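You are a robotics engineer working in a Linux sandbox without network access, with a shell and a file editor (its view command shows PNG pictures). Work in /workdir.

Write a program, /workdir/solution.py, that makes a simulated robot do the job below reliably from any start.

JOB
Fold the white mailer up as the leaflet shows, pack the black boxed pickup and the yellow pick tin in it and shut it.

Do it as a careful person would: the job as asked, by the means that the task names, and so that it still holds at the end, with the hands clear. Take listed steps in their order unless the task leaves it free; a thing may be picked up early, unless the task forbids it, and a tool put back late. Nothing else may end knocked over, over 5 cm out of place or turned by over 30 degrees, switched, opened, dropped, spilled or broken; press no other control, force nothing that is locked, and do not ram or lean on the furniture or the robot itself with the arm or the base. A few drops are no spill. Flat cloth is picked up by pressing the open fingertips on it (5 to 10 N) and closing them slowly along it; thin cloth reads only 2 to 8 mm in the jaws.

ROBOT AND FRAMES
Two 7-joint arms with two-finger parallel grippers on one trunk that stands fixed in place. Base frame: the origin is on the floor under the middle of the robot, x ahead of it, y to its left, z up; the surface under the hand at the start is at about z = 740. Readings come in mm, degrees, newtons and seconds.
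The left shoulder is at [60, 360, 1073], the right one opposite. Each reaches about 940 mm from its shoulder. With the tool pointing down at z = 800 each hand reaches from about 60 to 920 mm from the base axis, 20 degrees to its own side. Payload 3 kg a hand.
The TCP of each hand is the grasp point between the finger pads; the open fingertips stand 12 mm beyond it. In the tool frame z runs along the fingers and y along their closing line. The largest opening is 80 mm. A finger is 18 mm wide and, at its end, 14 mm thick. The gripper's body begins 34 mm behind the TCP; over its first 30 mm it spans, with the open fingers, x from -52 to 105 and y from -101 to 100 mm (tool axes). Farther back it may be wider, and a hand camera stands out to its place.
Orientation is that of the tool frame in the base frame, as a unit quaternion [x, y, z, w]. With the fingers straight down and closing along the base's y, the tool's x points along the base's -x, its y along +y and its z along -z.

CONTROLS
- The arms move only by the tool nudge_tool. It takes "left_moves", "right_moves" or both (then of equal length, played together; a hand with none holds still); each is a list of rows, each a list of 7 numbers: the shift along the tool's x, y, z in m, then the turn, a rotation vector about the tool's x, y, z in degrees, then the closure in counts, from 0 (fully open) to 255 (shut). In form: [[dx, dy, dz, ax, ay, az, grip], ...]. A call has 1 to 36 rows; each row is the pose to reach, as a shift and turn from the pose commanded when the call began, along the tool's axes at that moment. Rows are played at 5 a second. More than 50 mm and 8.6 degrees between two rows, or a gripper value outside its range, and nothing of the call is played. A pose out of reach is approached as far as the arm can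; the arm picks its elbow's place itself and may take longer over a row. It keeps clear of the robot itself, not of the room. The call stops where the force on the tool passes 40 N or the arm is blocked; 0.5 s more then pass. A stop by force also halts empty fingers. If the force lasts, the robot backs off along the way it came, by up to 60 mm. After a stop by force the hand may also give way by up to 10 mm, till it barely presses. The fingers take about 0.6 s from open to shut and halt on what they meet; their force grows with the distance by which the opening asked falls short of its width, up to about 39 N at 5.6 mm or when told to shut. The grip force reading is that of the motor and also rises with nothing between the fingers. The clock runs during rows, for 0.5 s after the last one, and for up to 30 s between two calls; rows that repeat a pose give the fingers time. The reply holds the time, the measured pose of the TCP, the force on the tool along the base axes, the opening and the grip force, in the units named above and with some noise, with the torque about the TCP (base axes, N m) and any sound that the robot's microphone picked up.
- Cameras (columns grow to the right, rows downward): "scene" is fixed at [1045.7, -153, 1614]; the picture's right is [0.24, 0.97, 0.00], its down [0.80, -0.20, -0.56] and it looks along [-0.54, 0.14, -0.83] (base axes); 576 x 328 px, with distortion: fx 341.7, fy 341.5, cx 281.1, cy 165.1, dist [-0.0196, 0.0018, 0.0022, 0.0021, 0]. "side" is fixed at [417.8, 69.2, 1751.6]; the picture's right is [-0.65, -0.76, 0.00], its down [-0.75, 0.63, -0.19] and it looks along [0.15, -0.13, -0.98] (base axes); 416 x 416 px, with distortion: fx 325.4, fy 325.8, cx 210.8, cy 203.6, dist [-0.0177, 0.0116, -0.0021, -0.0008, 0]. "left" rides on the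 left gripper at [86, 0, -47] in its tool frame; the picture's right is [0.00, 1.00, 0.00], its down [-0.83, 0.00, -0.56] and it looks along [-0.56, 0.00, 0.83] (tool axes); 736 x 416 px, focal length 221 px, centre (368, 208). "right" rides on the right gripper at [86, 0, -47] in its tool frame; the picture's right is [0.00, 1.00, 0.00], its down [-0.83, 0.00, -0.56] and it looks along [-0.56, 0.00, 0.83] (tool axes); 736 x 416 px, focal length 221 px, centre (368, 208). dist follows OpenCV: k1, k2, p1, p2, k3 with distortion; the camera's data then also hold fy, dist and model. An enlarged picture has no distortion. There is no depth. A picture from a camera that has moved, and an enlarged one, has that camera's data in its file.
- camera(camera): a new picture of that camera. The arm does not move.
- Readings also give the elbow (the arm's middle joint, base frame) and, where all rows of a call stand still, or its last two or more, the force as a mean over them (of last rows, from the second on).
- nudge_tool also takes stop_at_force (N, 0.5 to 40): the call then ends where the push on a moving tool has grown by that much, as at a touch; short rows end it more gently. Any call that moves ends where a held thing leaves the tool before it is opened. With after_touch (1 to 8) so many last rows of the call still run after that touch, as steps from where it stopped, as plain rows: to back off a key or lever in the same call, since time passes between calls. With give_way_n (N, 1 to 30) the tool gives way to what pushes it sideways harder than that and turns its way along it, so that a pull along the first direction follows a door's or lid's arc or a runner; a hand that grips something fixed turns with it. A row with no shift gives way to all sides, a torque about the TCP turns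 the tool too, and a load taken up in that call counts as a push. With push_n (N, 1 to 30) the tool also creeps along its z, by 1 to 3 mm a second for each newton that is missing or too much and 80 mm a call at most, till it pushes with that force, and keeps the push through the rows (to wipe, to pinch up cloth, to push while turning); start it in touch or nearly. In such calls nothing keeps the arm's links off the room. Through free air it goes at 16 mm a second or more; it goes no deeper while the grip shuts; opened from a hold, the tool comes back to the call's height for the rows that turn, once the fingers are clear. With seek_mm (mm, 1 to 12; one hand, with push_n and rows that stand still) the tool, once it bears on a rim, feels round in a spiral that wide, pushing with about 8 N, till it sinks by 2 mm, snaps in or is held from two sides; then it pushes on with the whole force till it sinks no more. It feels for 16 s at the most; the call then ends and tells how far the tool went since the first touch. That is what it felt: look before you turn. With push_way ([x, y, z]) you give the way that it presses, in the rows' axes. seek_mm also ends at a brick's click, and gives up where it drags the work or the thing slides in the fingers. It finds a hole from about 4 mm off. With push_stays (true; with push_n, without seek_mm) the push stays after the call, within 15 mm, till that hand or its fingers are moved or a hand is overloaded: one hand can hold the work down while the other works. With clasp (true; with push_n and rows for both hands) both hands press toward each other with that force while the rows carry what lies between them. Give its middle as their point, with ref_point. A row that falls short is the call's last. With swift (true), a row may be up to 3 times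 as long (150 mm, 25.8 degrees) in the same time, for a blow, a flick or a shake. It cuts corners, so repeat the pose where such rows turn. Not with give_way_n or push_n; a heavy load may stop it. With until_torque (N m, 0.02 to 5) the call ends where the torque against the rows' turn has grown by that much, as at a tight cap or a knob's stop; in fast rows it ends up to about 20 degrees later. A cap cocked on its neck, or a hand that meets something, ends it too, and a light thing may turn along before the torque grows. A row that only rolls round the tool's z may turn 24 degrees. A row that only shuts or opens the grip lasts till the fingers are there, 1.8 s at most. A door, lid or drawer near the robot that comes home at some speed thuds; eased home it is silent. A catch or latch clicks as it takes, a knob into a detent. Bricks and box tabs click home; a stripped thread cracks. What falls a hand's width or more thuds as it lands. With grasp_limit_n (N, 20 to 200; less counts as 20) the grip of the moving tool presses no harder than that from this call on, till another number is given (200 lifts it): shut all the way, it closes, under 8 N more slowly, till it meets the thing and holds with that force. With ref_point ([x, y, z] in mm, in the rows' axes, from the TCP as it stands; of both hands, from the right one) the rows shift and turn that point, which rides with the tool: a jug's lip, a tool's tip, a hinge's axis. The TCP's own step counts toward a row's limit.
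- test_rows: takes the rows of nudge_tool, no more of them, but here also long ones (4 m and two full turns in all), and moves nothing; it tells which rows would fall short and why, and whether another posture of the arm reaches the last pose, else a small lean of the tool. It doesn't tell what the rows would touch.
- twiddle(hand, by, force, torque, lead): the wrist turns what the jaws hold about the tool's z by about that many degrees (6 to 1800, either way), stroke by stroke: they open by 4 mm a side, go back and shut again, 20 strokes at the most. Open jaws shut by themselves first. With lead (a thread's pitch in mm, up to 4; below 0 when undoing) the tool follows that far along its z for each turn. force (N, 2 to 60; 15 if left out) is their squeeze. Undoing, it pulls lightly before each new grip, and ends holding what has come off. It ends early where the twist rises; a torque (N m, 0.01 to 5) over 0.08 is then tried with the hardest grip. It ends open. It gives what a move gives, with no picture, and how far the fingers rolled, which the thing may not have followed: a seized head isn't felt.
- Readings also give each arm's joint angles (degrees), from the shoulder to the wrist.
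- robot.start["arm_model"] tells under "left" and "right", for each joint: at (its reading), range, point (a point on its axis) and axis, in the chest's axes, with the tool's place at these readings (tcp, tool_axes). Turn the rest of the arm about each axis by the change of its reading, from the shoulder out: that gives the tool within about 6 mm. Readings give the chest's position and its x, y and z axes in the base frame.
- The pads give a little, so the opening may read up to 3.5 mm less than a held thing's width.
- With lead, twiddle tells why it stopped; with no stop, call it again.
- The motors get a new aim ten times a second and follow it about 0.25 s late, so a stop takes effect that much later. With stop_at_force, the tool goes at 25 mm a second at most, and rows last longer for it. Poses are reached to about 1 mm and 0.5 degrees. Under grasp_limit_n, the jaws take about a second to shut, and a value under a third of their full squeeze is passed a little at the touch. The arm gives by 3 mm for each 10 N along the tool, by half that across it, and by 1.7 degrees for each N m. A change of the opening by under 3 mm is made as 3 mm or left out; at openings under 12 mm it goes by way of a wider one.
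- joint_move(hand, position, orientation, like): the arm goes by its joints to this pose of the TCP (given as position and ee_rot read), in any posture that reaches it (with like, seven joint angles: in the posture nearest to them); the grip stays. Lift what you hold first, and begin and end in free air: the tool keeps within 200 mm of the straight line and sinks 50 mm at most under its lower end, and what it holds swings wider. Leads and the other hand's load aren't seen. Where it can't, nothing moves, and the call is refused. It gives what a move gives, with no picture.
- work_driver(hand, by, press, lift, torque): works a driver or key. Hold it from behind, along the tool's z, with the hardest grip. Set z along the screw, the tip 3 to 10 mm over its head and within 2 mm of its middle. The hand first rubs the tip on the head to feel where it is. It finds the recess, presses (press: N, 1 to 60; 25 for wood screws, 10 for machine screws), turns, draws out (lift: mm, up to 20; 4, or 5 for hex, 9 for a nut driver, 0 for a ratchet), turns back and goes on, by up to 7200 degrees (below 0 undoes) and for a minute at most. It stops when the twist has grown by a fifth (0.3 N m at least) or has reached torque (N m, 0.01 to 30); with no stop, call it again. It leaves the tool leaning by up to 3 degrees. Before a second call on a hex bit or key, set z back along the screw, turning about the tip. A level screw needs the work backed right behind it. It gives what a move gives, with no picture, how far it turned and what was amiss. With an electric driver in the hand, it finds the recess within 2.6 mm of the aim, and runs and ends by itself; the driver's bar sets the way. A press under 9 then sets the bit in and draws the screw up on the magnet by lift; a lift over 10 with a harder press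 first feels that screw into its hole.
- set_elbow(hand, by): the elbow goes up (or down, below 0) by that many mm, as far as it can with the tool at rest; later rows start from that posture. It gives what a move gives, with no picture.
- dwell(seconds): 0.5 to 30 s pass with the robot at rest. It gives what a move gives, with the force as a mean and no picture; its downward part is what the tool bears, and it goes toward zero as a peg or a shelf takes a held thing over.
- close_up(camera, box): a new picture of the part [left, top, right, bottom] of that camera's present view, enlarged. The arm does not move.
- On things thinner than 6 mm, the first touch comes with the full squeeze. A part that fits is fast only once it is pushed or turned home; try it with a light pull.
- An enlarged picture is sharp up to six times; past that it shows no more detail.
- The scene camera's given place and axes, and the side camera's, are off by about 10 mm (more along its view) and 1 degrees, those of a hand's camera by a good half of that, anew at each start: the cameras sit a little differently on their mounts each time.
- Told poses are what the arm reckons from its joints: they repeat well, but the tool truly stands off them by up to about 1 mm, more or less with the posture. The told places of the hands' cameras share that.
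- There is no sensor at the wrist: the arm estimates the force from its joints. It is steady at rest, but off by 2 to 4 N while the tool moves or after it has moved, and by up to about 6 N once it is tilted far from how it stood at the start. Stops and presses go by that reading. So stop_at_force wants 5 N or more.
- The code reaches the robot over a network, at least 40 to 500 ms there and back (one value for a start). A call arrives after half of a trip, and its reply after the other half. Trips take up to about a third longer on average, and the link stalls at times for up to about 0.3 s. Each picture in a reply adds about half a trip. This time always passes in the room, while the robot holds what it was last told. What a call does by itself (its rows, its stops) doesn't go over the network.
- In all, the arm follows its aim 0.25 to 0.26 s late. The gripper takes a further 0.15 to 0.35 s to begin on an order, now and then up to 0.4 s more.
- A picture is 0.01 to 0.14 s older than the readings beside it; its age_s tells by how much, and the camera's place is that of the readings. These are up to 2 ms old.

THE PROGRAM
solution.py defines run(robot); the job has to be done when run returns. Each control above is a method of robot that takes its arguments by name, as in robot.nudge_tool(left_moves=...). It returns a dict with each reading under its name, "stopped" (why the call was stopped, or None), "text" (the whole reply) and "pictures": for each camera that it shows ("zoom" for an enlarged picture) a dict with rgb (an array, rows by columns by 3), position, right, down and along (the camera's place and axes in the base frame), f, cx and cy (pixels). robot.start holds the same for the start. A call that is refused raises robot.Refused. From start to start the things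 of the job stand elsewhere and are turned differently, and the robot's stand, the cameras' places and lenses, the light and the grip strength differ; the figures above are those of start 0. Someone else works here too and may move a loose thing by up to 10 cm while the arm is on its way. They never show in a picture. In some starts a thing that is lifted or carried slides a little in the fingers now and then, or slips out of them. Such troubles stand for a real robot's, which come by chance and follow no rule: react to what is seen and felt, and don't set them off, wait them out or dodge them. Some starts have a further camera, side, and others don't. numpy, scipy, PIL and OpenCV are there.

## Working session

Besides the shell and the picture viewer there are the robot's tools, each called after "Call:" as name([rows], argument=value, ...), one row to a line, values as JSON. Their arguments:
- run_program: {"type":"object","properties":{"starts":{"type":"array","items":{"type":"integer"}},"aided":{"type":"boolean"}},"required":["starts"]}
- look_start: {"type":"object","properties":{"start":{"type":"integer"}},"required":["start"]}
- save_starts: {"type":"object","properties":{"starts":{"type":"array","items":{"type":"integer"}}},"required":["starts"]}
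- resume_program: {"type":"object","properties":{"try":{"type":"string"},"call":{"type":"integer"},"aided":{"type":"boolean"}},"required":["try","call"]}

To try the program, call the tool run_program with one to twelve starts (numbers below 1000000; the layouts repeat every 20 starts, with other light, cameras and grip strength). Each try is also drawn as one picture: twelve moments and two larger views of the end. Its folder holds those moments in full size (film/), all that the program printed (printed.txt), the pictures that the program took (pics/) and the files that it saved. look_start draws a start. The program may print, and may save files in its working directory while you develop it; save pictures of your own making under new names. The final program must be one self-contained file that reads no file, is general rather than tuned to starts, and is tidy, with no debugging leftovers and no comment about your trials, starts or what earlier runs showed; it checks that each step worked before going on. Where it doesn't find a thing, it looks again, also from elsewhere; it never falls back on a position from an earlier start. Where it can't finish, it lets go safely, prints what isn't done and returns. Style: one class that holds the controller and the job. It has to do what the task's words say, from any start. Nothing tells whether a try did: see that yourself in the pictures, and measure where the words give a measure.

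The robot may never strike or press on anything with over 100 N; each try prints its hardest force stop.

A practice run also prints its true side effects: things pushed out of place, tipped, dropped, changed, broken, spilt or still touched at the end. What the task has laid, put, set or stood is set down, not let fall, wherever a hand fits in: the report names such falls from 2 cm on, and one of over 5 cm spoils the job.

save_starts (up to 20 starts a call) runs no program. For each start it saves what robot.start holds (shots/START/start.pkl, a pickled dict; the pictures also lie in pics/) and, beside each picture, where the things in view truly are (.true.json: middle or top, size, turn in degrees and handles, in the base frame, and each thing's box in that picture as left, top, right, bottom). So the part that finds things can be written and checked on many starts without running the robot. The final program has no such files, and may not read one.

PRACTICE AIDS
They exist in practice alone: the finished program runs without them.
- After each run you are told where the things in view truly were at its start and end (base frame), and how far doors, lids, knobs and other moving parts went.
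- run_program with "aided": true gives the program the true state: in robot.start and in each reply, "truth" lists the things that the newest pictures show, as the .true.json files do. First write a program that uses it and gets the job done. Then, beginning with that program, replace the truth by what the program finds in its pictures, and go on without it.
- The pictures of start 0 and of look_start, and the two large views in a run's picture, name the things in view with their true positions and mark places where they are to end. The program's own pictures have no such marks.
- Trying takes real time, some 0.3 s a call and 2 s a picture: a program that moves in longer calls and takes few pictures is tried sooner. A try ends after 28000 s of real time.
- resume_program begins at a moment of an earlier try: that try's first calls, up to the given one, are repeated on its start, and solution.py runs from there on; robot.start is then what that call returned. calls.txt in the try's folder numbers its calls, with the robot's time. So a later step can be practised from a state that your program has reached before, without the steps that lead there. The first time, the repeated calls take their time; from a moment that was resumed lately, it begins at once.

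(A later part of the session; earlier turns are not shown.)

```bash
cd /workdir && cat src/b_vision.py src/d_look.py
```

```text
# ---------------------------------------------------------------- pictures

CAMERA_AXES = np.array([[0, 1, 0], [-0.827, 0, -0.562], [-0.562, 0, 0.827]])
OUTLINES = [np.array([vec(u, v, CARD / 2) for u, v in panel[3]]) for panel in PANELS.values()]
PANEL_MAP = np.full((600, 600), 255, np.uint8)  # the flat mailer at 1 mm a cell, with its middle at 300
for number, corners in enumerate(OUTLINES):
    cv2.fillPoly(PANEL_MAP, [np.round(corners[:, :2] + 300).astype(np.int32)], number)


def project(view, points):
    rays = (points - view["position"]) @ view["axes"].T
    return view["centre"] - 0.5 + view["f"] * rays[..., :2] / np.maximum(rays[..., 2:], 1)


def rays_through(view, pixels):
    return (pixels + 0.5 - view["centre"]) / view["f"] @ view["axes"][:2] + view["axes"][2]


def sample(image, pixels, outside=0.0):
    """An image's values at a table of pixels."""
    return cv2.remap(image, pixels.astype(np.float32), None, cv2.INTER_LINEAR, borderValue=outside)


def make_view(picture, hand, tool_axes):
    """A hand camera's data, and maps from 0 to 1 of what its picture shows; the fingers count as 0.5."""
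    view = {"hand": hand, "tool": tool_axes, "position": np.array(picture["position"], float), "f": picture["f"],
            "axes": np.array([picture[key] for key in ("right", "down", "along")], float),
            "centre": np.array([picture["cx"], picture["cy"]])}
    rgb = cv2.GaussianBlur(picture["rgb"].astype(np.float32), (0, 0), 0.7) + 4
    red, green, blue = cv2.split(rgb)
    rays = rays_through(view, np.dstack(np.indices(red.shape)[::-1])) @ tool_axes
    clear, hue = -rays[..., 0] < 1.33 * rays[..., 2], np.log(blue / red)
    wooden = clear & (hue > -1.25) & (hue < -0.72)
    wood = np.median(rgb[wooden], 0) if wooden.any() else vec(160, 108, 63)
    tint, light = (hue - np.log(wood[2] / wood[0])) / 0.4, red / wood[0]
    pale = np.clip(tint, 0, 1)
    yellow = np.clip(np.log(green / blue * wood[2] / wood[1]) / 0.4, 0, 1) * (green / wood[1] > 0.9 * light)
    dark = np.maximum(np.clip((0.45 - light) / 0.15, 0, 1), pale * np.clip((0.85 - light) / 0.2, 0, 1))
    label = np.clip((tint - 0.9) / 0.2, 0, 1) * cv2.dilate(dark, np.ones((13, 13)))
    maps = {"clear": np.ones_like(red), "card": pale * np.clip((light - 0.2) / 0.15, 0, 1), TIN: yellow * (light > 0.3),
            PICKUP: cv2.morphologyEx(np.maximum(dark, label), cv2.MORPH_CLOSE, np.ones((5, 5))), "light": light}
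    view.update({name: np.where(clear, image, 0.5).astype(np.float32) for name, image in maps.items()})
    white = green + blue - red * np.float32((wood[1] + wood[2]) / wood[0])
    view["slope"] = np.dstack(np.gradient(white)[::-1]) * (4 / cv2.GaussianBlur(red, (0, 0), 4))[..., None]
    return view


def remount(view, error):
    """A view corrected for its camera's shift and turn on the mount."""
    tool = view["tool"]
    return {**view, "position": view["position"] + tool @ error[:3], "axes": view["axes"] @ turn(tool @ error[3:], 1).T}


def grid(centre, radius, step):
    line = np.arange(-(radius // step), radius // step + 1) * step
    return centre + np.array([vec(x, y) for x in line for y in line if np.hypot(x, y) <= radius])


def best_place(views, key, on, off, places, yaws):
    """(contrast, position, yaw) where a map is highest at the dots `on` and lowest at the dots `off`."""
    def mean(dots):
        return np.mean([sample(view[key], project(view, places[:, None] + dots), 0.5).mean(1) for view in views], 0)

    options = []
    for yaw in yaws:
        contrast = mean(on @ turn(UP, yaw).T) - mean(off @ turn(UP, yaw).T)
        options.append((contrast.max(), places[contrast.argmax()], yaw))
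    return max(options, key=lambda option: option[0])


def silhouette(view, frames):
    """The pixels that the mailer covers."""
    mask = np.zeros(view["card"].shape, np.uint8)
    for outline, rotation, shift in zip(OUTLINES, *frames):
        cv2.fillPoly(mask, [np.round(16 * project(view, outline @ rotation.T + shift)).astype(np.int32)], 1, shift=4)
    return mask > 0


def first_hits(view, frames, pixels):
    """The panel that each pixel shows and its depth, which is infinite beside the mailer."""
    start = np.einsum("pji,pj->pi", frames[0], view["position"] - frames[1])[:, None]
    ways = rays_through(view, pixels) @ frames[0]
    depth = (CARD * (start[..., 2] > CARD / 2) - start[..., 2]) / (ways[..., 2] + 1e-9)
    cells = np.clip(start[..., :2] + depth[..., None] * ways[..., :2] + 300.5, 0, 599).astype(int)
    depth[(PANEL_MAP[cells[..., 1], cells[..., 0]] != np.arange(len(PANELS))[:, None]) | (depth < 0)] = np.inf
    return depth.argmin(0), depth.min(0)


def edge_marks(view, frames, reach):
    """The card's edges that a view should show, and how much the picture looks like an edge across each.

    Gives their points on the flat mailer, their panels, pixels and outward normals, whether
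    they are on the mailer's outline, and the likeness at whole pixels from -reach to reach.
    """
    faces = frames[0][RIM_PANEL, :, 2]
    facing = np.sign(np.sum(faces * (view["position"] - place(frames, RIM, RIM_PANEL)), 1))
    points = RIM + facing[:, None] * UP * CARD / 2
    pixels, ahead = (project(view, place(frames, p, RIM_PANEL)) for p in (points, points + np.cross(UP, RIM_NORMAL)))
    along = unit(ahead - pixels + 1e-9)
    normals = along[:, ::-1] * [-1, 1] * facing[:, None]
    (own, depth), (other, beyond) = (first_hits(view, frames, pixels + shift * normals) for shift in (-2.5, 2.5))
    outline = np.isinf(beyond)
    behind = view["position"] + np.minimum(beyond, 1e4)[:, None] * rays_through(view, pixels + 2.5 * normals)
    step = np.abs(np.sum(faces * (behind - place(frames, points, RIM_PANEL)), 1)) > 8
    ridge = np.abs(np.sum(faces * frames[0][other, :, 2], 1)) < 0.7
    seen = ((own == RIM_PANEL) & np.isfinite(depth) & (outline | step | ridge)
            & (sample(view["clear"], pixels[None])[0] == 1))
    marks = [values[seen] for values in (points, RIM_PANEL, pixels, normals, outline)]
    if not seen.any():
        return *marks, np.zeros((0, 2 * reach + 1))
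    across = pixels[seen, None] + np.arange(-reach, reach + 1)[:, None] * normals[seen, None]
    slope = np.mean([sample(view["slope"], across + shift * along[seen, None]) for shift in (-2, 0, 2)], 0)
    fall = -np.sum(slope * normals[seen, None], 2)
    return *marks, np.maximum(fall, -0.6 * fall * ~outline[seen, None])


def mailer_scene(views, state):
    """The views and panel frames for a state: x, y, yaw, the hinges' angles and both cameras' mount errors."""
    mounts = dict(zip(HANDS, state[-12:].reshape(2, 6)))
    frames = stacked_frames(dict(zip(HINGES, state[3:])), vec(*state[:2], TABLE), turn(UP, state[2]))
    return [remount(view, mounts[view["hand"]]) for view in views], frames


def likeness(views, state):
    """How well a state explains the pictures, by the card's area and by its edges."""
    views, frames = mailer_scene(views, state)
    return sum((view["card"][silhouette(view, frames)] - 0.5).sum() * (340 / view["f"]) ** 2
               + 25 * (np.minimum(edge_marks(view, frames, 2)[-1].max(1) / 0.3, 1) - 0.45).sum() for view in views)


def scan_hinges(views, state, indices):
    """The state with these of its angles changed, by any amount, to suit the pictures."""
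    def best(candidates):
        return max(candidates, key=lambda c: likeness(views, c) - 1.5 * np.abs(c - state).sum())

    chosen = np.isin(np.arange(len(state)), indices)
    found = best([np.where(chosen, share * state, state) for share in np.arange(0, 1.15, 0.1)])
    for changes in (np.arange(-120, 121, 5), np.arange(-12, 13, 3)):
        for index in indices:
            low = -3 if "top" in HINGES[index - 3] else -25
            found = best([found + change * (np.arange(len(state)) == index) for change in changes
                          if change == 0 or low < found[index] + change < 125])
    return found


def fit_edges(views, state, spread, reaches):
    """Move a state, as far as its spread allows, until the model's edges lie on the pictures' edges."""
    free, prior = np.flatnonzero(spread), state
    for reach in reaches:
        seen, frames = mailer_scene(views, state)
        marks = [edge_marks(view, frames, reach) for view in seen]
        outline, profiles = (np.concatenate([mark[i] for mark in marks]) for i in (4, 5))
        offsets = np.arange(-reach, reach + 1)
        peaks = np.argmax(profiles * np.exp(-(offsets / reach) ** 2), 1)
        around = profiles ** 2 * (np.abs(offsets - offsets[peaks, None]) <= 1)
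        misses = around @ offsets / (around.sum(1) + 1e-9)
        trust = np.clip(np.sqrt(around.max(1)) / 0.3, 0, 1) ** 2 * np.where(outline, 0.4, 0.12)

        def shifts(change):
            seen, frames = mailer_scene(views, state + change)
            return np.concatenate([np.sum((project(view, place(frames, points, panels)) - pixels) * normals, 1)
                                   for view, (points, panels, pixels, normals, *_) in zip(seen, marks)])

        jacobian = np.column_stack([shifts(0.1 * change) / 0.1 for change in np.eye(len(state))[free]])
        step = np.zeros(len(free))
        for scale in np.geomspace(reach, max(0.8, reach / 6), 6):
            weights = trust / (1 + ((jacobian @ step - misses) / scale) ** 2) * min(1, 1.5 / scale) ** 2
            step = np.linalg.solve(jacobian.T * weights @ jacobian + np.diag(spread[free] ** -2.0),
                                   jacobian.T * weights @ misses + (prior - state)[free] / spread[free] ** 2)
        state = state + step @ np.eye(len(state))[free]
    return state


def search_mailer(views, state, radius, step, twists):
    """The state shifted and turned to where the mailer, folded as it is, best suits the pictures' colours."""
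    views, frames = mailer_scene(views, state)
    ring = RIM + 14 * RIM_NORMAL
    free = np.all([np.isinf(first_hits(view, frames, project(view, place(frames, ring, RIM_PANEL)))[1])
                   for view in views], 0)
    frames = mailer_scene([], np.r_[0, 0, 0, state[3:]])[1]
    on, off = place(frames, INNER, INNER_PANEL)[::5], place(frames, ring, RIM_PANEL)[free][::2]
    _, origin, yaw = best_place(views, "card", on, off, grid(vec(*state[:2]), radius, step), state[2] + twists)
    return np.r_[origin[:2], yaw, state[3:]]


def fit_mailer(views, state, hinges=(), calibrate=False):
    """The state that fits the pictures; the named hinges may be far from where it has them."""
    heights = place(mailer_scene([], state)[1], RIM, RIM_PANEL)[:, 2] - TABLE
    raised = [heights[RIM_PANEL == i].max() > 8 and "top" not in name for i, name in enumerate(HINGES, 1)]
    named = np.isin(HINGES, hinges)
    spread = np.r_[20, 20, 8, np.where(named, 12, np.where(raised, 6, 0 if calibrate else 0.7)),
                   calibrate * np.tile([4, 4, 6, 0.6, 0.6, 0.6], 2)]
    if not hinges:
        return fit_edges(views, state, spread, (16, 10, 6, 3, 3))
    state = fit_edges(views, state, spread * (np.arange(len(state)) < 3), (12, 6))
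    return fit_edges(views, scan_hinges(views, state, 3 + np.flatnonzero(named)), spread, (8, 5, 3, 3))


def outline_support(views, state):
    """The share of the mailer's outline that the worst of the views confirms."""
    views, frames = mailer_scene(views, state)
    marks = [edge_marks(view, frames, 2)[-2:] for view in views]
    return min(np.sum(profiles[outline].max(1) > 0.15) / max(outline.sum(), 30) for outline, profiles in marks)


def spot_item(view, name, places):
    """(contrast, position, yaw) of what looks most like an item, by its colour."""
    outline, top = item_outline(name), ITEM_SIZE[name][2] * UP
    on, off = np.vstack([0.8 * outline[::2], 0.5 * outline[::3]]) + top, outline + 14 * unit(outline) + top / 2
    return best_place([view], name, on, off, places, range(0, 180, 15) if name == PICKUP else [0])


def trace_item(view, name, position, yaw):
    """(position, yaw) of an item from its outline, near a rough place."""
    length, width, height = ITEM_SIZE[name]
    points = np.vstack([item_outline(name), item_outline(name) + height * UP])
    pixels = project(view, points @ turn(UP, yaw).T + position).astype(np.float32)
    hull = cv2.convexHull(pixels)
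    rim = points[[cv2.pointPolygonTest(hull, pixel, True) < 0.3 for pixel in pixels.tolist()]]
    on, off = (np.vstack([rim * (1 + sense * margin * vec(2 / length, 2 / width)) for margin in (1, 3, 5)])
               for sense in (-1, 1))
    return best_place([view], name, on, off, grid(position, 14, 1), yaw + np.arange(-15, 16, 1.5) * (name == PICKUP))[1:]


    # ------------------------------------------------------------ looking

    def lookout(self, hand, camera, away, tilt):
        """Put a hand's camera on a point, looking down and back against the level direction `away`."""
        rotation = lean(away, tilt) @ downward(away)
        pose = (camera - rotation @ CAMERA, rotation)
        if len(fractions(self.sent[hand], pose, 12, 3)) == 1:
            return
        other = arm_shape(OTHER[hand], self.joints(OTHER[hand]))
        options = courses(hand, [pose])
        if not options:
            raise RuntimeError(f"the {hand} camera does not get to its place")
        self.swing_arm(hand, *pose, max(options, key=lambda course: course_merit(course, other))[0])
        self.wait(0.5)

    def view(self, hand, points=None):
        """A picture of a hand's camera; with points, enlarged to the part that holds them."""
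        position, rotation, _ = self.pose(hand)
        if points is None:
            picture = self.call("camera", camera=hand)["pictures"][hand]
        else:
            whole = self.robot.start["pictures"][hand]
            camera = {"position": position + rotation @ CAMERA, "axes": CAMERA_AXES @ rotation.T,
                      "f": whole["f"], "centre": np.array([whole["cx"], whole["cy"]])}
            pixels = project(camera, points)
            size = np.array(whole["rgb"].shape[1::-1])
            half = size * np.clip(((np.ptp(pixels, axis=0) + 40) / size).max(), 0.55, 1) / 2
            middle = np.clip((pixels.min(0) + pixels.max(0)) / 2, half, size - half)
            box = np.array([middle - half, middle + half])
            picture = self.call("close_up", camera=hand, box=box.astype(int).ravel().tolist())["pictures"]["zoom"]
        return make_view(picture, hand, rotation)

    def overview(self, x, y=0, height=370):
        """Pictures of the whole table from the robot's side."""
        for hand in sorted(HANDS, key=lambda h: -SIDE[h] * self.sent[h][0][1]):
            self.lookout(hand, vec(x, y - 260 * SIDE[hand], TABLE + height), vec(-1, 0), 0)
        return [self.view(hand) for hand in HANDS]

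    def side_views(self, hinges=(), shift=0, height=340):
        """Pictures of the mailer from its left and its right, with room for these hinges to be open."""
        points = np.vstack([card_points(angles, self.origin, self.axes)
                            for angles in (self.angles, {**self.angles, **dict.fromkeys(hinges, 0)})])
        middle = self.origin + vec(shift + 60 * (self.angles["back wall"] < 45), 0, height)
        for hand, side in SIDE.items():
            self.lookout(hand, np.maximum(middle + side * vec(35, -300), vec(310, -np.inf)), vec(0, -side), 15)
        return [self.view(hand, points) for hand in HANDS]

    def corrected(self, views):
        return [remount(view, self.mount[view["hand"]]) for view in views]

    def state(self):
        return np.r_[self.origin[:2], self.yaw, [self.angles[name] for name in HINGES], *self.mount.values()]

    def adopt(self, views, state):
        """Believe a state if the pictures confirm it.  Tells whether they do."""
        if outline_support(views, state) < 0.6:
            return False
        self.origin, self.yaw = vec(*state[:2], TABLE), (state[2] + 270) % 360 - 270
        self.angles = dict(zip(HINGES, state[3:]))
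        self.mount = dict(zip(HANDS, state[-12:].reshape(2, 6)))
        return True

    def fit(self, views, hinges):
        """Fit the mailer's place and folds, with more and more doubt in what was expected."""
        expected = self.state()
        shifted = search_mailer(views, expected, 40, 5, np.arange(-16, 17, 4))
        best = fit_mailer(views, shifted, hinges)
        for start, doubted in ((expected, hinges), (None, HINGES), (expected, HINGES)):
            if outline_support(views, best) > 0.82:
                break
            other = fit_mailer(views, best if start is None else start, doubted)
            if likeness(views, other) > likeness(views, best) + 150:
                best = other
        return self.adopt(views, best)

    def locate_items(self, views, names):
        """Find items on the free table around the mailer, each in the view that shows it best."""
        views, frames = self.corrected(views), stacked_frames(self.angles, self.origin, self.axes)
        places = grid(vec((self.near + self.far) / 2, self.origin[1], TABLE), 620, 8)
        places = places[(places[:, 0] > self.near) & (places[:, 0] < self.far)]
        for name in names:
            spots = []
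            for view in views:
                beside = {**view, name: np.where(silhouette(view, frames), np.float32(0.3), view[name])}
                spots.append((*spot_item(beside, name, places), view))
            contrast, position, yaw, view = max(
                spots, key=lambda spot: spot[0] - np.linalg.norm(spot[1] - spot[3]["position"]) / 1000)
            if contrast > 0.5:
                self.items[name] = trace_item(view, name, position, yaw)

    def survey(self):
        """Find the blank and the items, and learn from the blank how the cameras sit on their mounts."""
        for x, y, height in ((275, 0, 370), (275, 0, 430), (380, -60, 400), (230, 60, 400)):
            views = self.overview(x, y, height)
            if self.adopt(views, fit_mailer(views, search_mailer(views, self.state(), 380, 14, np.arange(-180, 180, 8)))):
                both = views + self.side_views()
                if self.adopt(both, fit_mailer(both, self.state(), calibrate=True)):
                    break
        else:
            raise RuntimeError("the mailer is not to be seen")
        stretch = card_points(self.angles, self.origin, self.axes)[:, 0]
        self.near, self.far = stretch.min(), stretch.max() + 5
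        self.locate_items(views, list(ITEM_SIZE))
        if len(self.items) < len(ITEM_SIZE):
            self.find_items()

    def look(self, *hinges):
        """Measure the mailer's place and folds; the named hinges may be far from what is expected."""
        for shift, height in ((0, 340), (-70, 390), (60, 390)):
            if self.fit(self.side_views(hinges, shift, height), hinges):
                return
            whole = [self.view(hand) for hand in HANDS]
            moved = search_mailer(whole, self.state(), 150, 8, np.arange(-48, 49, 8))
            if self.adopt(whole, fit_mailer(whole, moved, hinges)) and self.fit(self.side_views(hinges), hinges):
                return
        raise RuntimeError("the mailer is not to be seen as it should be")

    def find_items(self):
        """Look for the items that are still on the table, from further places if need be."""
        self.items = {}
        for shift, y, height in ((40, 0, 370), (150, -70, 400), (-20, 70, 420)):
            wanted = [name for name in ITEM_SIZE if name not in {*self.packed, *self.items}]
            if wanted:
                self.locate_items(self.overview(max(self.near + shift, 200), self.origin[1] + y, height), wanted)

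    def items_inside(self, view):
        """The items that a view from above shows in the box."""
        view, = self.corrected([view])
        floor = np.array([vec(u, v, 19) for u in range(-66, 67, 3) for v in range(-45, 46, 3)])
        pixels = project(view, self.origin + floor @ self.axes.T)[None]
        light = sample(view["light"], pixels)
        shares = {TIN: np.mean(sample(view[TIN], pixels) > 0.5), PICKUP: np.mean(light < 0.45 * np.percentile(light, 75))}
        self.quality = shares
        return {name for name, (length, width, _) in ITEM_SIZE.items() if shares[name] * len(floor) * 9 > 0.3 * length * width}

    def look_inside(self):
        """See from above which items lie in the box."""
        self.lookout("left", vec(self.origin[0], self.origin[1] + 380, TABLE + 340), vec(0, 1), 0)
        for u in (60, 110):
            self.lookout("right", self.origin + self.axes @ vec(u, -15, 340), self.axes[:, 0], 0)
            self.packed |= self.items_inside(self.view("right", card_points(self.angles, self.origin, self.axes)))
            if self.packed | set(self.items) == set(ITEM_SIZE):
                return
```

```bash
cd /workdir && cat src/c_control.py dev/aid.py dev/dry.py dev/mk.sh
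```

```text
class MailerPacker:
    """The controller and the job."""

    def __init__(self, robot):
        self.robot = robot
        self.reading = dict(robot.start)
        self.clicks = 0
        self.sent = {hand: self.pose(hand) for hand in HANDS}
        self.parked = set(HANDS)
        self.pinching = set()
        self.carrying = set()
        self.mount = {hand: np.zeros(6) for hand in HANDS}
        self.origin, self.yaw = vec(480, 0, TABLE), -90
        self.angles = dict.fromkeys(HINGES, 0.0)
        self.near, self.far = None, None  # the stretch of x that is known to be free table
        self.items = {}  # name: (position, yaw) of what lies on the table
        self.tabs = dict.fromkeys(HANDS, 0)
        self.packed = set()

    # ------------------------------------------------------------ readings and frames

    def call(self, control, **arguments):
        try:
            reply = getattr(self.robot, control)(**arguments)
        except self.robot.Refused as refusal:
            raise RuntimeError(f"{control} was refused: {refusal}") from refusal
        self.reading.update(reply)
        self.clicks += sum(line.count("click") for line in reply["text"].splitlines() if "heard" in line)
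        return reply

    def wait(self, seconds):
        self.call("dwell", seconds=seconds)

    def pose(self, hand):
        return (np.array(self.reading[hand + "_position"], float),
                Rotation.from_quat(self.reading[hand + "_ee_rot"]).as_matrix(),
                float(np.clip(self.reading[hand + "_width"], 0, 80)))

    def joints(self, hand):
        return np.array(self.reading[hand + "_joint angles"], float)

    def lift_force(self, hand):
        return self.reading[hand + "_force"][2]

    @property
    def axes(self):
        return turn(UP, self.yaw)

    def at(self, point, rotation, opening, contact=TIP):
        """The pose that puts a point of the tool on a point of the box frame."""
        rotation = self.axes @ rotation
        return self.origin + self.axes @ point - rotation @ contact, rotation, opening

    def where(self, hand, contact=TIP):
        """Where a point of the tool is in the box frame."""
        position, rotation, _ = self.pose(hand)
        return (position + rotation @ contact - self.origin) @ self.axes

    # ------------------------------------------------------------ moves

    def rows(self, ways, step, turn_step):
        """Cut the hands' ways into rows that slow down where a hand sinks toward the table."""
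        rows = {hand: [] for hand in ways}
        last = {hand: self.sent[hand] for hand in ways}
        for poses in zip(*ways.values()):
            goal = dict(zip(ways, poses))
            cuts = max((fractions(last[hand], goal[hand], step, turn_step) for hand in ways), key=len)
            for hand in ways:
                high, low = (hand_height(*pose[:2], goal[hand][2]) for pose in (last[hand], goal[hand]))
                if low < 60 and high - low > 6:
                    longest, cuts = cuts[0], [0]
                    while cuts[-1] < 1:
                        sink = max(6, 0.4 * (high + (low - high) * cuts[-1] - 20))
                        cuts.append(min(1, cuts[-1] + min(longest, sink / (high - low))))
                    cuts = cuts[1:]
            for hand in ways:
                rows[hand] += [(*pose, goal[hand][2]) for pose in blend(last[hand], goal[hand], cuts)]
            last = goal
        return rows

    def check_rows(self, rows, pressing):
        """Refuse rows that would drive a hand into the table or into the other hand."""
        for hand, poses in rows.items():
            floor = -14 if pressing else min(0.5, hand_height(*self.sent[hand]) - 3)
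            if min(hand_height(*pose) for pose in poses) < floor:
                raise RuntimeError("the move would hit the table")
            others = rows.get(OTHER[hand], [self.sent[OTHER[hand]]] * len(poses))
            least = min(-3, hand_gap(self.sent[hand], self.sent[OTHER[hand]]) - 1)
            if min(hand_gap(a, b) for a, b in zip(poses[::-2], others[::-2])) < least:
                raise RuntimeError("the hands would meet")

    def move(self, ways, step=45, turn_step=8, tolerant=False, **options):
        """Move one or both hands through poses.  Tells whether they got through without a stop.

        A stop that was not asked for is an error, unless the move is tolerant.
        """
        rows = self.rows(ways, step, turn_step)
        self.check_rows(rows, step <= 3 or "push_n" in options)
        lead, done, restarts = next(iter(rows.values())), 0, 0
        while done < len(lead):
            count, moves = min(36, len(lead) - done), {}
            for hand, poses in rows.items():
                position, rotation, _ = self.sent[hand]
                moves[hand] = [[*(p - position) @ rotation / 1000, *rotvec(rotation.T @ r), 255 * (1 - opening / 80)]
                               for p, r, opening in poses[done:done + count]]
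                count = next((i for i, row in enumerate(moves[hand]) if np.linalg.norm(row[3:6]) > 150), count)
            reply = self.call("nudge_tool", **options,
                              **{hand + "_moves": np.array(moves[hand][:count]).tolist() for hand in rows})
            stop = reply["stopped"] or ("a pose was out of reach" if "out of reach" in reply["text"] else None)
            if stop and "in row" in stop:
                count = int(np.clip(int(stop.split("in row")[1].split()[0].strip(":,")), 1, count))
            for hand, poses in rows.items():
                reached = poses[done + count - 1]
                self.sent[hand] = (*self.pose(hand)[:2], reached[2]) if stop or "push_n" in options else reached
            if not stop:
                done += count
            elif "left the tool" in stop and restarts < 4:
                done, restarts = done + count - 1, restarts + 1
            elif tolerant or ("stop_at_force" in options and "as much as was asked" in stop):
                return False
            else:
                raise RuntimeError(stop)
        return True

    def go(self, hand, poses, **options):
        return self.move({hand: poses}, **options)

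    def touch(self, hand, pose, force):
        """Creep toward a pose until the hand meets something."""
        self.go(hand, [pose], step=1.4, stop_at_force=force)

    def rise(self, hand, height, step=5):
        position, rotation, opening = self.sent[hand]
        self.go(hand, [(position + height * UP, rotation, opening)] * 3, step=step, tolerant=True)
        self.sent[hand] = (*self.pose(hand)[:2], opening)

    def bear_down(self, hand, force):
        """Press down, and keep pressing while the other hand works."""
        _, rotation, opening = self.sent[hand]
        reply = self.call("nudge_tool", push_n=force, push_stays=True, push_way=(-UP @ rotation).tolist(),
                          **{hand + "_moves": [[0] * 6 + [255 * (1 - opening / 80)]] * 3})
        self.sent[hand] = (*self.pose(hand)[:2], opening)
        if reply["stopped"]:
            raise RuntimeError(reply["stopped"])

    def swing_arm(self, hand, position, rotation, joints):
        """Go by the joints to a pose in free air."""
        reply = self.call("joint_move", hand=hand, position=position.tolist(), like=joints.tolist(),
                          orientation=Rotation.from_matrix(rotation).as_quat().tolist())
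        if reply["stopped"]:
            position, rotation, _ = self.pose(hand)
        self.sent[hand] = (position, rotation, self.sent[hand][2])
        if reply["stopped"]:
            raise RuntimeError(reply["stopped"])

    # ------------------------------------------------------------ ways through free air

    def item_points(self):
        points = [item_outline(name) @ turn(UP, yaw).T + position + ITEM_SIZE[name][2] * UP
                  for name, (position, yaw) in self.items.items()]
        return np.vstack(points + [np.zeros((0, 3))])

    def leaflet_gap(self, position, rotation):
        """The hand's gap to the leaflet's stand, which leans away from the end of the free table."""
        points = hand_points(80) @ rotation.T + position
        return (self.far + 0.6 * (points[:, 2] - TABLE) - points[:, 0]).min()

    def station(self, hand, rotation):
        """A place beside the work where a hand can turn freely."""
        x = min(self.origin[0] + 150, 620, self.far - 60)
        return vec(x, self.origin[1] - 300 * SIDE[hand], TABLE + 108 - hand_height(TABLE * UP, rotation, 80))

    def route(self, hand, joints, opening, away, reversible=False):
        """The clearest way from a posture to the station: (want of clearance, waypoints, last posture).

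        It begins with the shift `away`.  A reversible way also brings the arm back to that posture.
        """
        start, rotation = arm_frames(hand, joints)[:2]
        station, first, side = self.station(hand, rotation), start + self.axes @ away, SIDE[hand]
        card = card_points(self.angles, self.origin, self.axes)
        things, boxes = np.vstack([card[card[:, 2] > TABLE + 8], self.item_points()]), hand_boxes(opening)
        other = arm_shape(OTHER[hand], self.joints(OTHER[hand]))
        other_pose = (*other[:2], self.sent[OTHER[hand]][2])
        detours = [vec(0, 0), vec(0, -120 * side), vec(max(0, station[0] - first[0]), 0)]
        detours += [self.axes @ vec(u * side, v) for u, v in ((120, 0), (80, -80), (200, 0), (300, 0))]
        best = (np.inf,)
        for height in (90, 45, 150, 230, 300):
            for detour in detours:
                raised = vec(*first[:2], max(first[2], TABLE + height))
                way = [first, raised, raised + detour, vec(*station[:2], max(raised[2], station[2])), station]
                path = [p for a, b in zip([start] + way, way)
                        for p in np.linspace(a, b, int(np.linalg.norm(b - a) / 30) + 2)[1:]]
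                posture, want = joints, 0
                for position in path:
                    posture = track(hand, posture, position, rotation)
                    out = min(1, np.linalg.norm(position - start) / 60)
                    spare = min(hand_gap((position, rotation, opening), other_pose) - 10 * out,
                                forearm_gap(arm_shape(hand, posture), other) - 30,
                                2 * (joint_slack(posture) - 4),
                                box_distance(boxes, (things - position) @ rotation) - 8 * out + 2,
                                self.leaflet_gap(position, rotation) + 15 * (1 - out))
                    want = max(want, -out * spare)
                    if want >= best[0]:
                        break
                else:
                    for error in (-1.5, 1.5) * reversible:
                        back = posture + error * np.array([1, 0, -1, 0, 0, 0, 0])
                        for position in path[::-1] + [start]:
                            back = track(hand, back, position, rotation)
                        want = max(want, np.abs(back - joints).max() - 8)
                    best = min(best, (want, way, posture), key=lambda option: option[0])
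                if best[0] <= 0.5:
                    return best
        return best

    def enter(self, ways, away=vec(0, 0), partner=()):
        """Bring a hand to the first pose of the best of some ways, each (hand, poses); tells which.

        The arm's posture is chosen to suit the rest of the way, and to leave room
        for the other hand on the ways in `partner`.
        """
        options, items = [], self.item_points()
        for index, (hand, poses) in enumerate(ways):
            if min(box_distance(hand_boxes(o), (items - p) @ r) for p, r, o in poses) < 2:
                continue
            other = OTHER[hand]
            jobs = [courses(other, job) for job in partner]
            for course in courses(hand, poses):
                _, slack, swivel, shapes = course
                if jobs:
                    merit = min(max([course_merit(c, shapes[-1]) for c in job], default=-99) for job in jobs)
                    merit += 0.3 * min(3 * (slack - 4), 45) - 0.1 * abs(swivel - 20)
                else:
                    merit = course_merit(course, arm_shape(other, self.joints(other)))
                options.append((merit - 0.01 * abs(poses[0][0][1] + 200 * SIDE[hand]), index, course[0]))
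        if not options:
            raise RuntimeError("no arm gets there")
        best = (-np.inf,)
        for merit, index, joints in sorted(options, key=lambda option: -option[0])[:6]:
            if merit > best[0]:
                hand, poses = ways[index]
                want, way, posture = self.route(hand, joints, poses[0][2], away, reversible=True)
                best = max(best, (merit - 3 * want, index, way, posture), key=lambda option: option[0])
        _, index, way, posture = best
        hand, poses = ways[index]
        _, rotation, opening = poses[0]
        self.swing_arm(hand, way[-1], rotation, posture)
        self.parked.discard(hand)
        self.go(hand, [(position, rotation, opening) for position in way[-2::-1]] + poses[:1])
        return index

    def park(self, hand, away=vec(0, 0)):
        _, rotation, opening = self.sent[hand]
        way = self.route(hand, self.joints(hand), opening, away)[1]
        self.go(hand, [(position, rotation, opening) for position in way])
        self.parked.add(hand)

    def release(self, hand):
        """Open the jaws a little from what they carry."""
        position, rotation, opening = self.pose(hand)
        self.go(hand, [(position, rotation, min(80, opening + 8))] * 5, grasp_limit_n=200, tolerant=True)
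        self.carrying.discard(hand)

    def free_hands(self):
        """Let go of whatever is held and take both hands to their stations, the holding one last."""
        for hand in sorted(set(HANDS) - self.parked, key=lambda h: (h in self.pinching, -self.pose(h)[0][2])):
            position, rotation, opening = self.pose(hand)
            gripping = opening > 1.5 and self.reading[hand + "_grip_force"] > 5
            if hand in self.carrying:
                if gripping:
                    lowest = position - (hand_height(position, rotation, opening) - 8) * UP
                    self.go(hand, [(lowest, rotation, 0)], step=2.5, stop_at_force=6, tolerant=True)
                self.release(hand)
                self.rise(hand, 30)
            elif hand in self.pinching:
                self.go(hand, [(position, rotation, 30)] * 5, tolerant=True)
                self.rise(hand, 45, 10)
            elif gripping:
                self.go(hand, [(position + 4 * UP, rotation, min(80, opening + 12))] * 5, step=3, tolerant=True)
                self.rise(hand, 20)
            else:
                self.rise(hand, 14)
            try:
                self.park(hand, vec(0, -70 * (hand in self.pinching)))
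            except RuntimeError:
                self.rise(hand, max(20, TABLE + 250 - self.pose(hand)[0][2]), 20)
                self.park(hand)
            self.pinching.discard(hand)



# ======================= practice layer (not part of the final program)
import pickle, time, builtins
np.set_printoptions(precision=1, suppress=True, linewidth=170)
DRY = False
def print(*a):
    with open('log.txt', 'a') as f: f.write(' '.join(str(x) for x in a) + '\n')
def short(k): return k if k == 'lid' else ''.join(w[0] for w in k.split()).upper()
def brief(A, ref): return ' '.join('%s=%.0f' % (short(k), v) for k, v in A.items() if abs(v - ref.get(k, 0)) > 2.5)
TRUE = {'black boxed pickup': PICKUP, 'yellow pick tin': TIN}
class Dev(MailerPacker):
    op = ''
    def __init__(s, robot):
        s.T = {}; s.A = dict.fromkeys(HINGES, 0.); s.piv = {}; s.fresh = set(); s.n = 0; s.shown = {}; s.calls = 0; s.hinges = ()
        super().__init__(robot); s.take(robot.start)
    def take(s, r):
        for t in r.get('truth') or []:
            k = t['name'].replace('white mailer ', ''); s.T[k] = t; s.fresh.add(k)
            if 'now' in t and k in s.A: s.A[k] = t['now']; s.piv[k] = t['pivot']
    def call(s, control, **kw):
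        r = super().call(control, **kw); s.take(r); s.calls += 1
        if not DRY:
            with open('calls.pkl', 'ab') as f: pickle.dump(dict(n=s.calls, op=s.op, control=control, kw=kw, reply={k: v for k, v in r.items() if k != 'pictures'}, state={k: v for k, v in s.__dict__.items() if k in KEEP}), f)
        if r.get('stopped') and 'as much as' not in r['stopped'] and 'left the tool' not in r['stopped']: print('  STOP', s.calls, r['stopped'][11:80].replace('the force on the tool passed its limit at', ''))
        for l in r['text'].splitlines():
            if 'heard' in l: print('  ' + l[:60])
            if 'out of reach' in l: print('  SHORT', s.calls, l[:260])
        return r
    def side_views(s, *a, **k):
        v = super().side_views(*a, **k)
        if not DRY and s.T: s.call('camera', camera='scene')
        return v
    def lookout(s, *a):
        super().lookout(*a); s.piv = {}; s.fresh = set()
    def truth(s):
        t = s.T['white mailer']; c = vec(*t['centre'][:2], TABLE); yaw = t['yaw']; T = panel_frames(s.A); A = [vec(0, 0)]; B = [c]
        for k, p in s.piv.items():
            par, d, e, _ = PANELS[k]
            if 'wing' not in k and (par == 'base' or par in s.piv): A.append(T[par][0] @ (d * e + vec(0, -83.5 * ('front ear' in k) + 83.5 * ('back ear' in k), CARD / 2)) + T[par][1]); B.append(p)
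        if len(A) > 5 and t['tilt'] < 2:
            A = np.array(A) @ [1, 1j, 0]; B = np.array(B) @ [1, 1j, 0]; z = np.vdot(A - A.mean(), B - B.mean()); z /= abs(z); o = B.mean() - z * A.mean()
            c = vec(o.real, o.imag, TABLE); yaw = np.degrees(np.angle(z))
        return c, yaw
    def save(s, kind, views, **more):
        s.n += 1; keep = ('hand', 'position', 'axes', 'f', 'centre', 'tool')
        V = [{**{k: v[k] for k in keep}, 'png': cv2.imencode('.png', v['rgb'])[1]} for v in views]
        pickle.dump(dict(kind=kind, views=V, state={k: getattr(s, k) for k in KEEP}, true=s.T and (*s.truth(), dict(s.A)), T=s.T, fresh=s.fresh, time=s.reading['time'], **more), open('look%03d.pkl' % s.n, 'wb'))
    def survey(s):
        if not DRY: return super().survey()
        s.overview(275); s.origin, s.yaw = s.truth(); s.side_views(); x = card_points(s.angles, s.origin, s.axes)[:, 0]; s.near, s.far = x.min(), x.max() + 5; s.locate_items([], list(ITEM_SIZE))
    def fit(s, views, hinges):
        if DRY: return True
        s.save('fit', views, hinges=hinges); s.saved = True; return super().fit(views, hinges)
    saved = False
    def adopt(s, views, state):
        if not s.saved: s.save('adopt', views, result=state)
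        s.saved = False; ok = super().adopt(views, state); note = ' q%.2f' % outline_support(views, state) + ('' if ok else ' BAD')
        if s.T:
            c, yaw = s.truth(); e = state[:2] - c[:2]
            if np.abs(e).max() > 2.2 or abs(state[2] - yaw) > 1.2: note += ' ERR %s %.1f' % (e, state[2] - yaw)
            note += ''.join(' %s:%.0f!' % (short(k), s.A[k]) for k in s.A if k in s.fresh and abs(s.A[k] - s.angles[k]) > 4)
        print('  >%d %.0f,%.0f,%.0f' % (s.n, *s.origin[:2], s.yaw), brief(s.angles, s.shown) + note); s.shown = {k: v if abs(v - s.shown.get(k, 0)) > 2.5 else s.shown.get(k, 0) for k, v in s.angles.items()}
        return ok
    def true_item(s, k): t = s.T[k]; return vec(*t['centre'][:2], TABLE), t['yaw']
    def locate_items(s, views, names):
        if DRY: s.items.update({name: s.true_item(k) for k, name in TRUE.items() if name in names}); return
        s.save('items', views, names=names); super().locate_items(views, names); out = []
        for k, name in TRUE.items():
            if name not in names: continue
            if name not in s.items: out.append(name + ' MISSING')
            elif k in s.T: out.append('%s err %s %.0f' % (name, (s.items[name][0] - s.true_item(k)[0])[:2], ((s.items[name][1] - s.T[k]['yaw'] + 90) % 180 - 90) * (name == PICKUP)))
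            else: out.append('%s %s' % (name, s.items[name][0][:2]))
        print('  items%d' % s.n, *out)
    def items_inside(s, view):
        if DRY: return set(ITEM_SIZE) - set(s.items)
        s.save('inside', [view]); r = super().items_inside(view); print('  inside%d' % s.n, r); return r
    def route(s, hand, joints, opening, away, reversible=False):
        r = super().route(hand, joints, opening, away, reversible)
        if r[0] > 6 and not reversible: print('  ROUTE', hand, '%.0f' % r[0], s.where(hand))
        return r
    def check_rows(s, rows, pressing):
        super().check_rows(rows, pressing)
        if DRY:
            q = {h: s.joints(h) for h in HANDS}; worst = np.array([200., 200, 200, 200])
            for i in range(len(next(iter(rows.values())))):
                for h in rows: q[h] = track(h, q[h], *rows[h][i][:2])
                if i % 3 == 0: worst = np.minimum(worst, [forearm_gap(*[arm_shape(h, q[h]) for h in HANDS]), min(joint_slack(q[h]) for h in rows), min(s.leaflet_gap(*rows[h][i][:2]) for h in rows), min(box_distance(hand_boxes(rows[h][i][2]), (s.item_points() - rows[h][i][0]) @ rows[h][i][1]) for h in rows) + 99 * (s.op == 'pack')])
            if (worst < [25, 3, -12, 3]).any(): print('  TIGHT', s.op, h, 'fore %.0f joint %.0f leaflet %.0f item %.0f' % tuple(worst))
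    def latch_wall(s, hand):
        go = s.go; out = []
        def told(h, poses, **k):
            r = go(h, poses, **k); out.append('w%.0f/F%.0f/z%.0f' % (s.reading[h + '_width'], s.lift_force(h), s.where(h)[2]) + ('/%.0f' % s.A[side_wall(hand)[1]] if s.T else '') + '*' * s.clicks)
            if DRY: s.clicks = 2; s.reading[h + "_position"] = s.reading[h + "_position"] + 10 * UP
            return r
        s.go = told
        try: super().latch_wall(hand)
        finally:
            del s.go
            if not DRY: print('    latch', *out[:14])
KEEP = ('origin', 'yaw', 'angles', 'mount', 'near', 'far', 'items', 'tabs', 'packed')
_make_view = make_view
def make_view(picture, hand, tool): return {} if DRY else {**_make_view(picture, hand, tool), 'rgb': picture['rgb']}
def logged(name):
    def f(s, *a):
        s.op = name; print('#%d' % s.calls, name, *[x for x in a if isinstance(x, str)], *([a[0][:2]] if name == 'slide' else [])); return getattr(MailerPacker, name)(s, *a)
    setattr(Dev, name, f)
for name in 'slide curl crease_front_wall fold_back_wall fold_front_wall fold_ear roll_wall pack fold_wing shut'.split(): logged(name)
def run(robot):
    b = Dev(robot); b.run(); print('END %.0f s cpu %.0f' % (b.reading['time'], time.process_time()))
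"fake robot: python3 dev/dry.py [starts]; runs solution.py (mk.sh truth) kinematically"
import sys,os,pickle,json,glob,time,numpy as np
os.chdir('/workdir'); G={}; exec(open('solution.py').read(),G); G['DRY']=True; Rot=G['Rotation']; H=G['HANDS']; fk=G['arm_frames']; track=G['track']
class Fake:
    class Refused(Exception): pass
    def __init__(s,n):
        d=pickle.load(open(f'shots/{n}/start.pkl','rb')); s.q={h:np.array(d[h+'_joint angles']) for h in H}; s.w={h:80 for h in H}; s.g={h:0 for h in H}; s.t=0; s.n=0; s.P=d['pictures']; s.item=0
        s.cmd={h:fk(h,s.q[h])[:2] for h in H}
        s.start={**s.read(),'pictures':s.P,'truth':[t for f in glob.glob(f'shots/{n}/pics/*.true.json') for t in json.load(open(f))['things']]}
    def read(s):
        r={'time':s.t,'stopped':None,'text':'','pictures':{**s.P,'zoom':s.P['left']}}; s.n+=1
        for h in H:
            p,R=fk(h,s.q[h])[:2]; r.update({h+'_position':p,h+'_ee_rot':Rot.from_matrix(R).as_quat(),h+'_force':[0,0,0],h+'_width':max(s.w[h],s.item),h+'_joint angles':s.q[h],h+'_grip_force':s.g[h]})
        return r
    def nudge_tool(s,**kw):
        if 'grasp_limit_n' in kw: s.item=0 if kw['grasp_limit_n']>100 else [s.w[h]-27 for h in H if h+'_moves' in kw][0]
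        for h in H:
            p0,R0=s.cmd[h]; w0=s.w[h]
            for r in kw.get(h+'_moves',[]):
                s.cmd[h]=(p0+R0@np.array(r[:3])*1000,R0@Rot.from_rotvec(r[3:6],degrees=True).as_matrix()); s.q[h]=track(h,s.q[h],*s.cmd[h]); s.w[h]=80*(1-r[6]/255); s.t+=.2
            s.g[h]=10*(3<w0-s.w[h]<5)
            if np.linalg.norm(fk(h,s.q[h])[0]-s.cmd[h][0])>3: G['print']('  UNREACHED',h)
        s.t+=.7; return s.read()
    def joint_move(s,hand,position,orientation,like):
        s.cmd[hand]=(np.array(position),Rot.from_quat(orientation).as_matrix()); s.q[hand]=track(hand,np.array(like),*s.cmd[hand]); s.t+=3; return s.read()
    def dwell(s,seconds): s.t+=seconds; return s.read()
    def camera(s,**k): return s.read()
    close_up=camera
for n in map(int,sys.argv[1:] or range(20)):
    out=[]; G['print']=lambda *a:out.append(' '.join(str(x) for x in a)); f=Fake(n); t=time.process_time()
    G['run'](f)
    if 'ALL' not in os.environ: out=[x.strip() for x in out if x[0]!='#' and x[:3]!='END' or 'slide' in x]
    print(n,'t=%.0f calls=%d cpu=%.0f'%(f.t,f.n,time.process_time()-t),*['\n   '+x[:130] for x in out[:int(os.environ.get('N',10))]],flush=True)
#!/bin/bash
# mk.sh final | see   [extra file]
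cd /workdir; cat src/a_geometry.py src/b_vision.py src/c_control.py src/d_look.py src/e_job.py > solution.py
[ "$1" != final ] && cat dev/aid.py >> solution.py
[ -n "$2" ] && cat $2 >> solution.py
python3 -m py_compile solution.py
```

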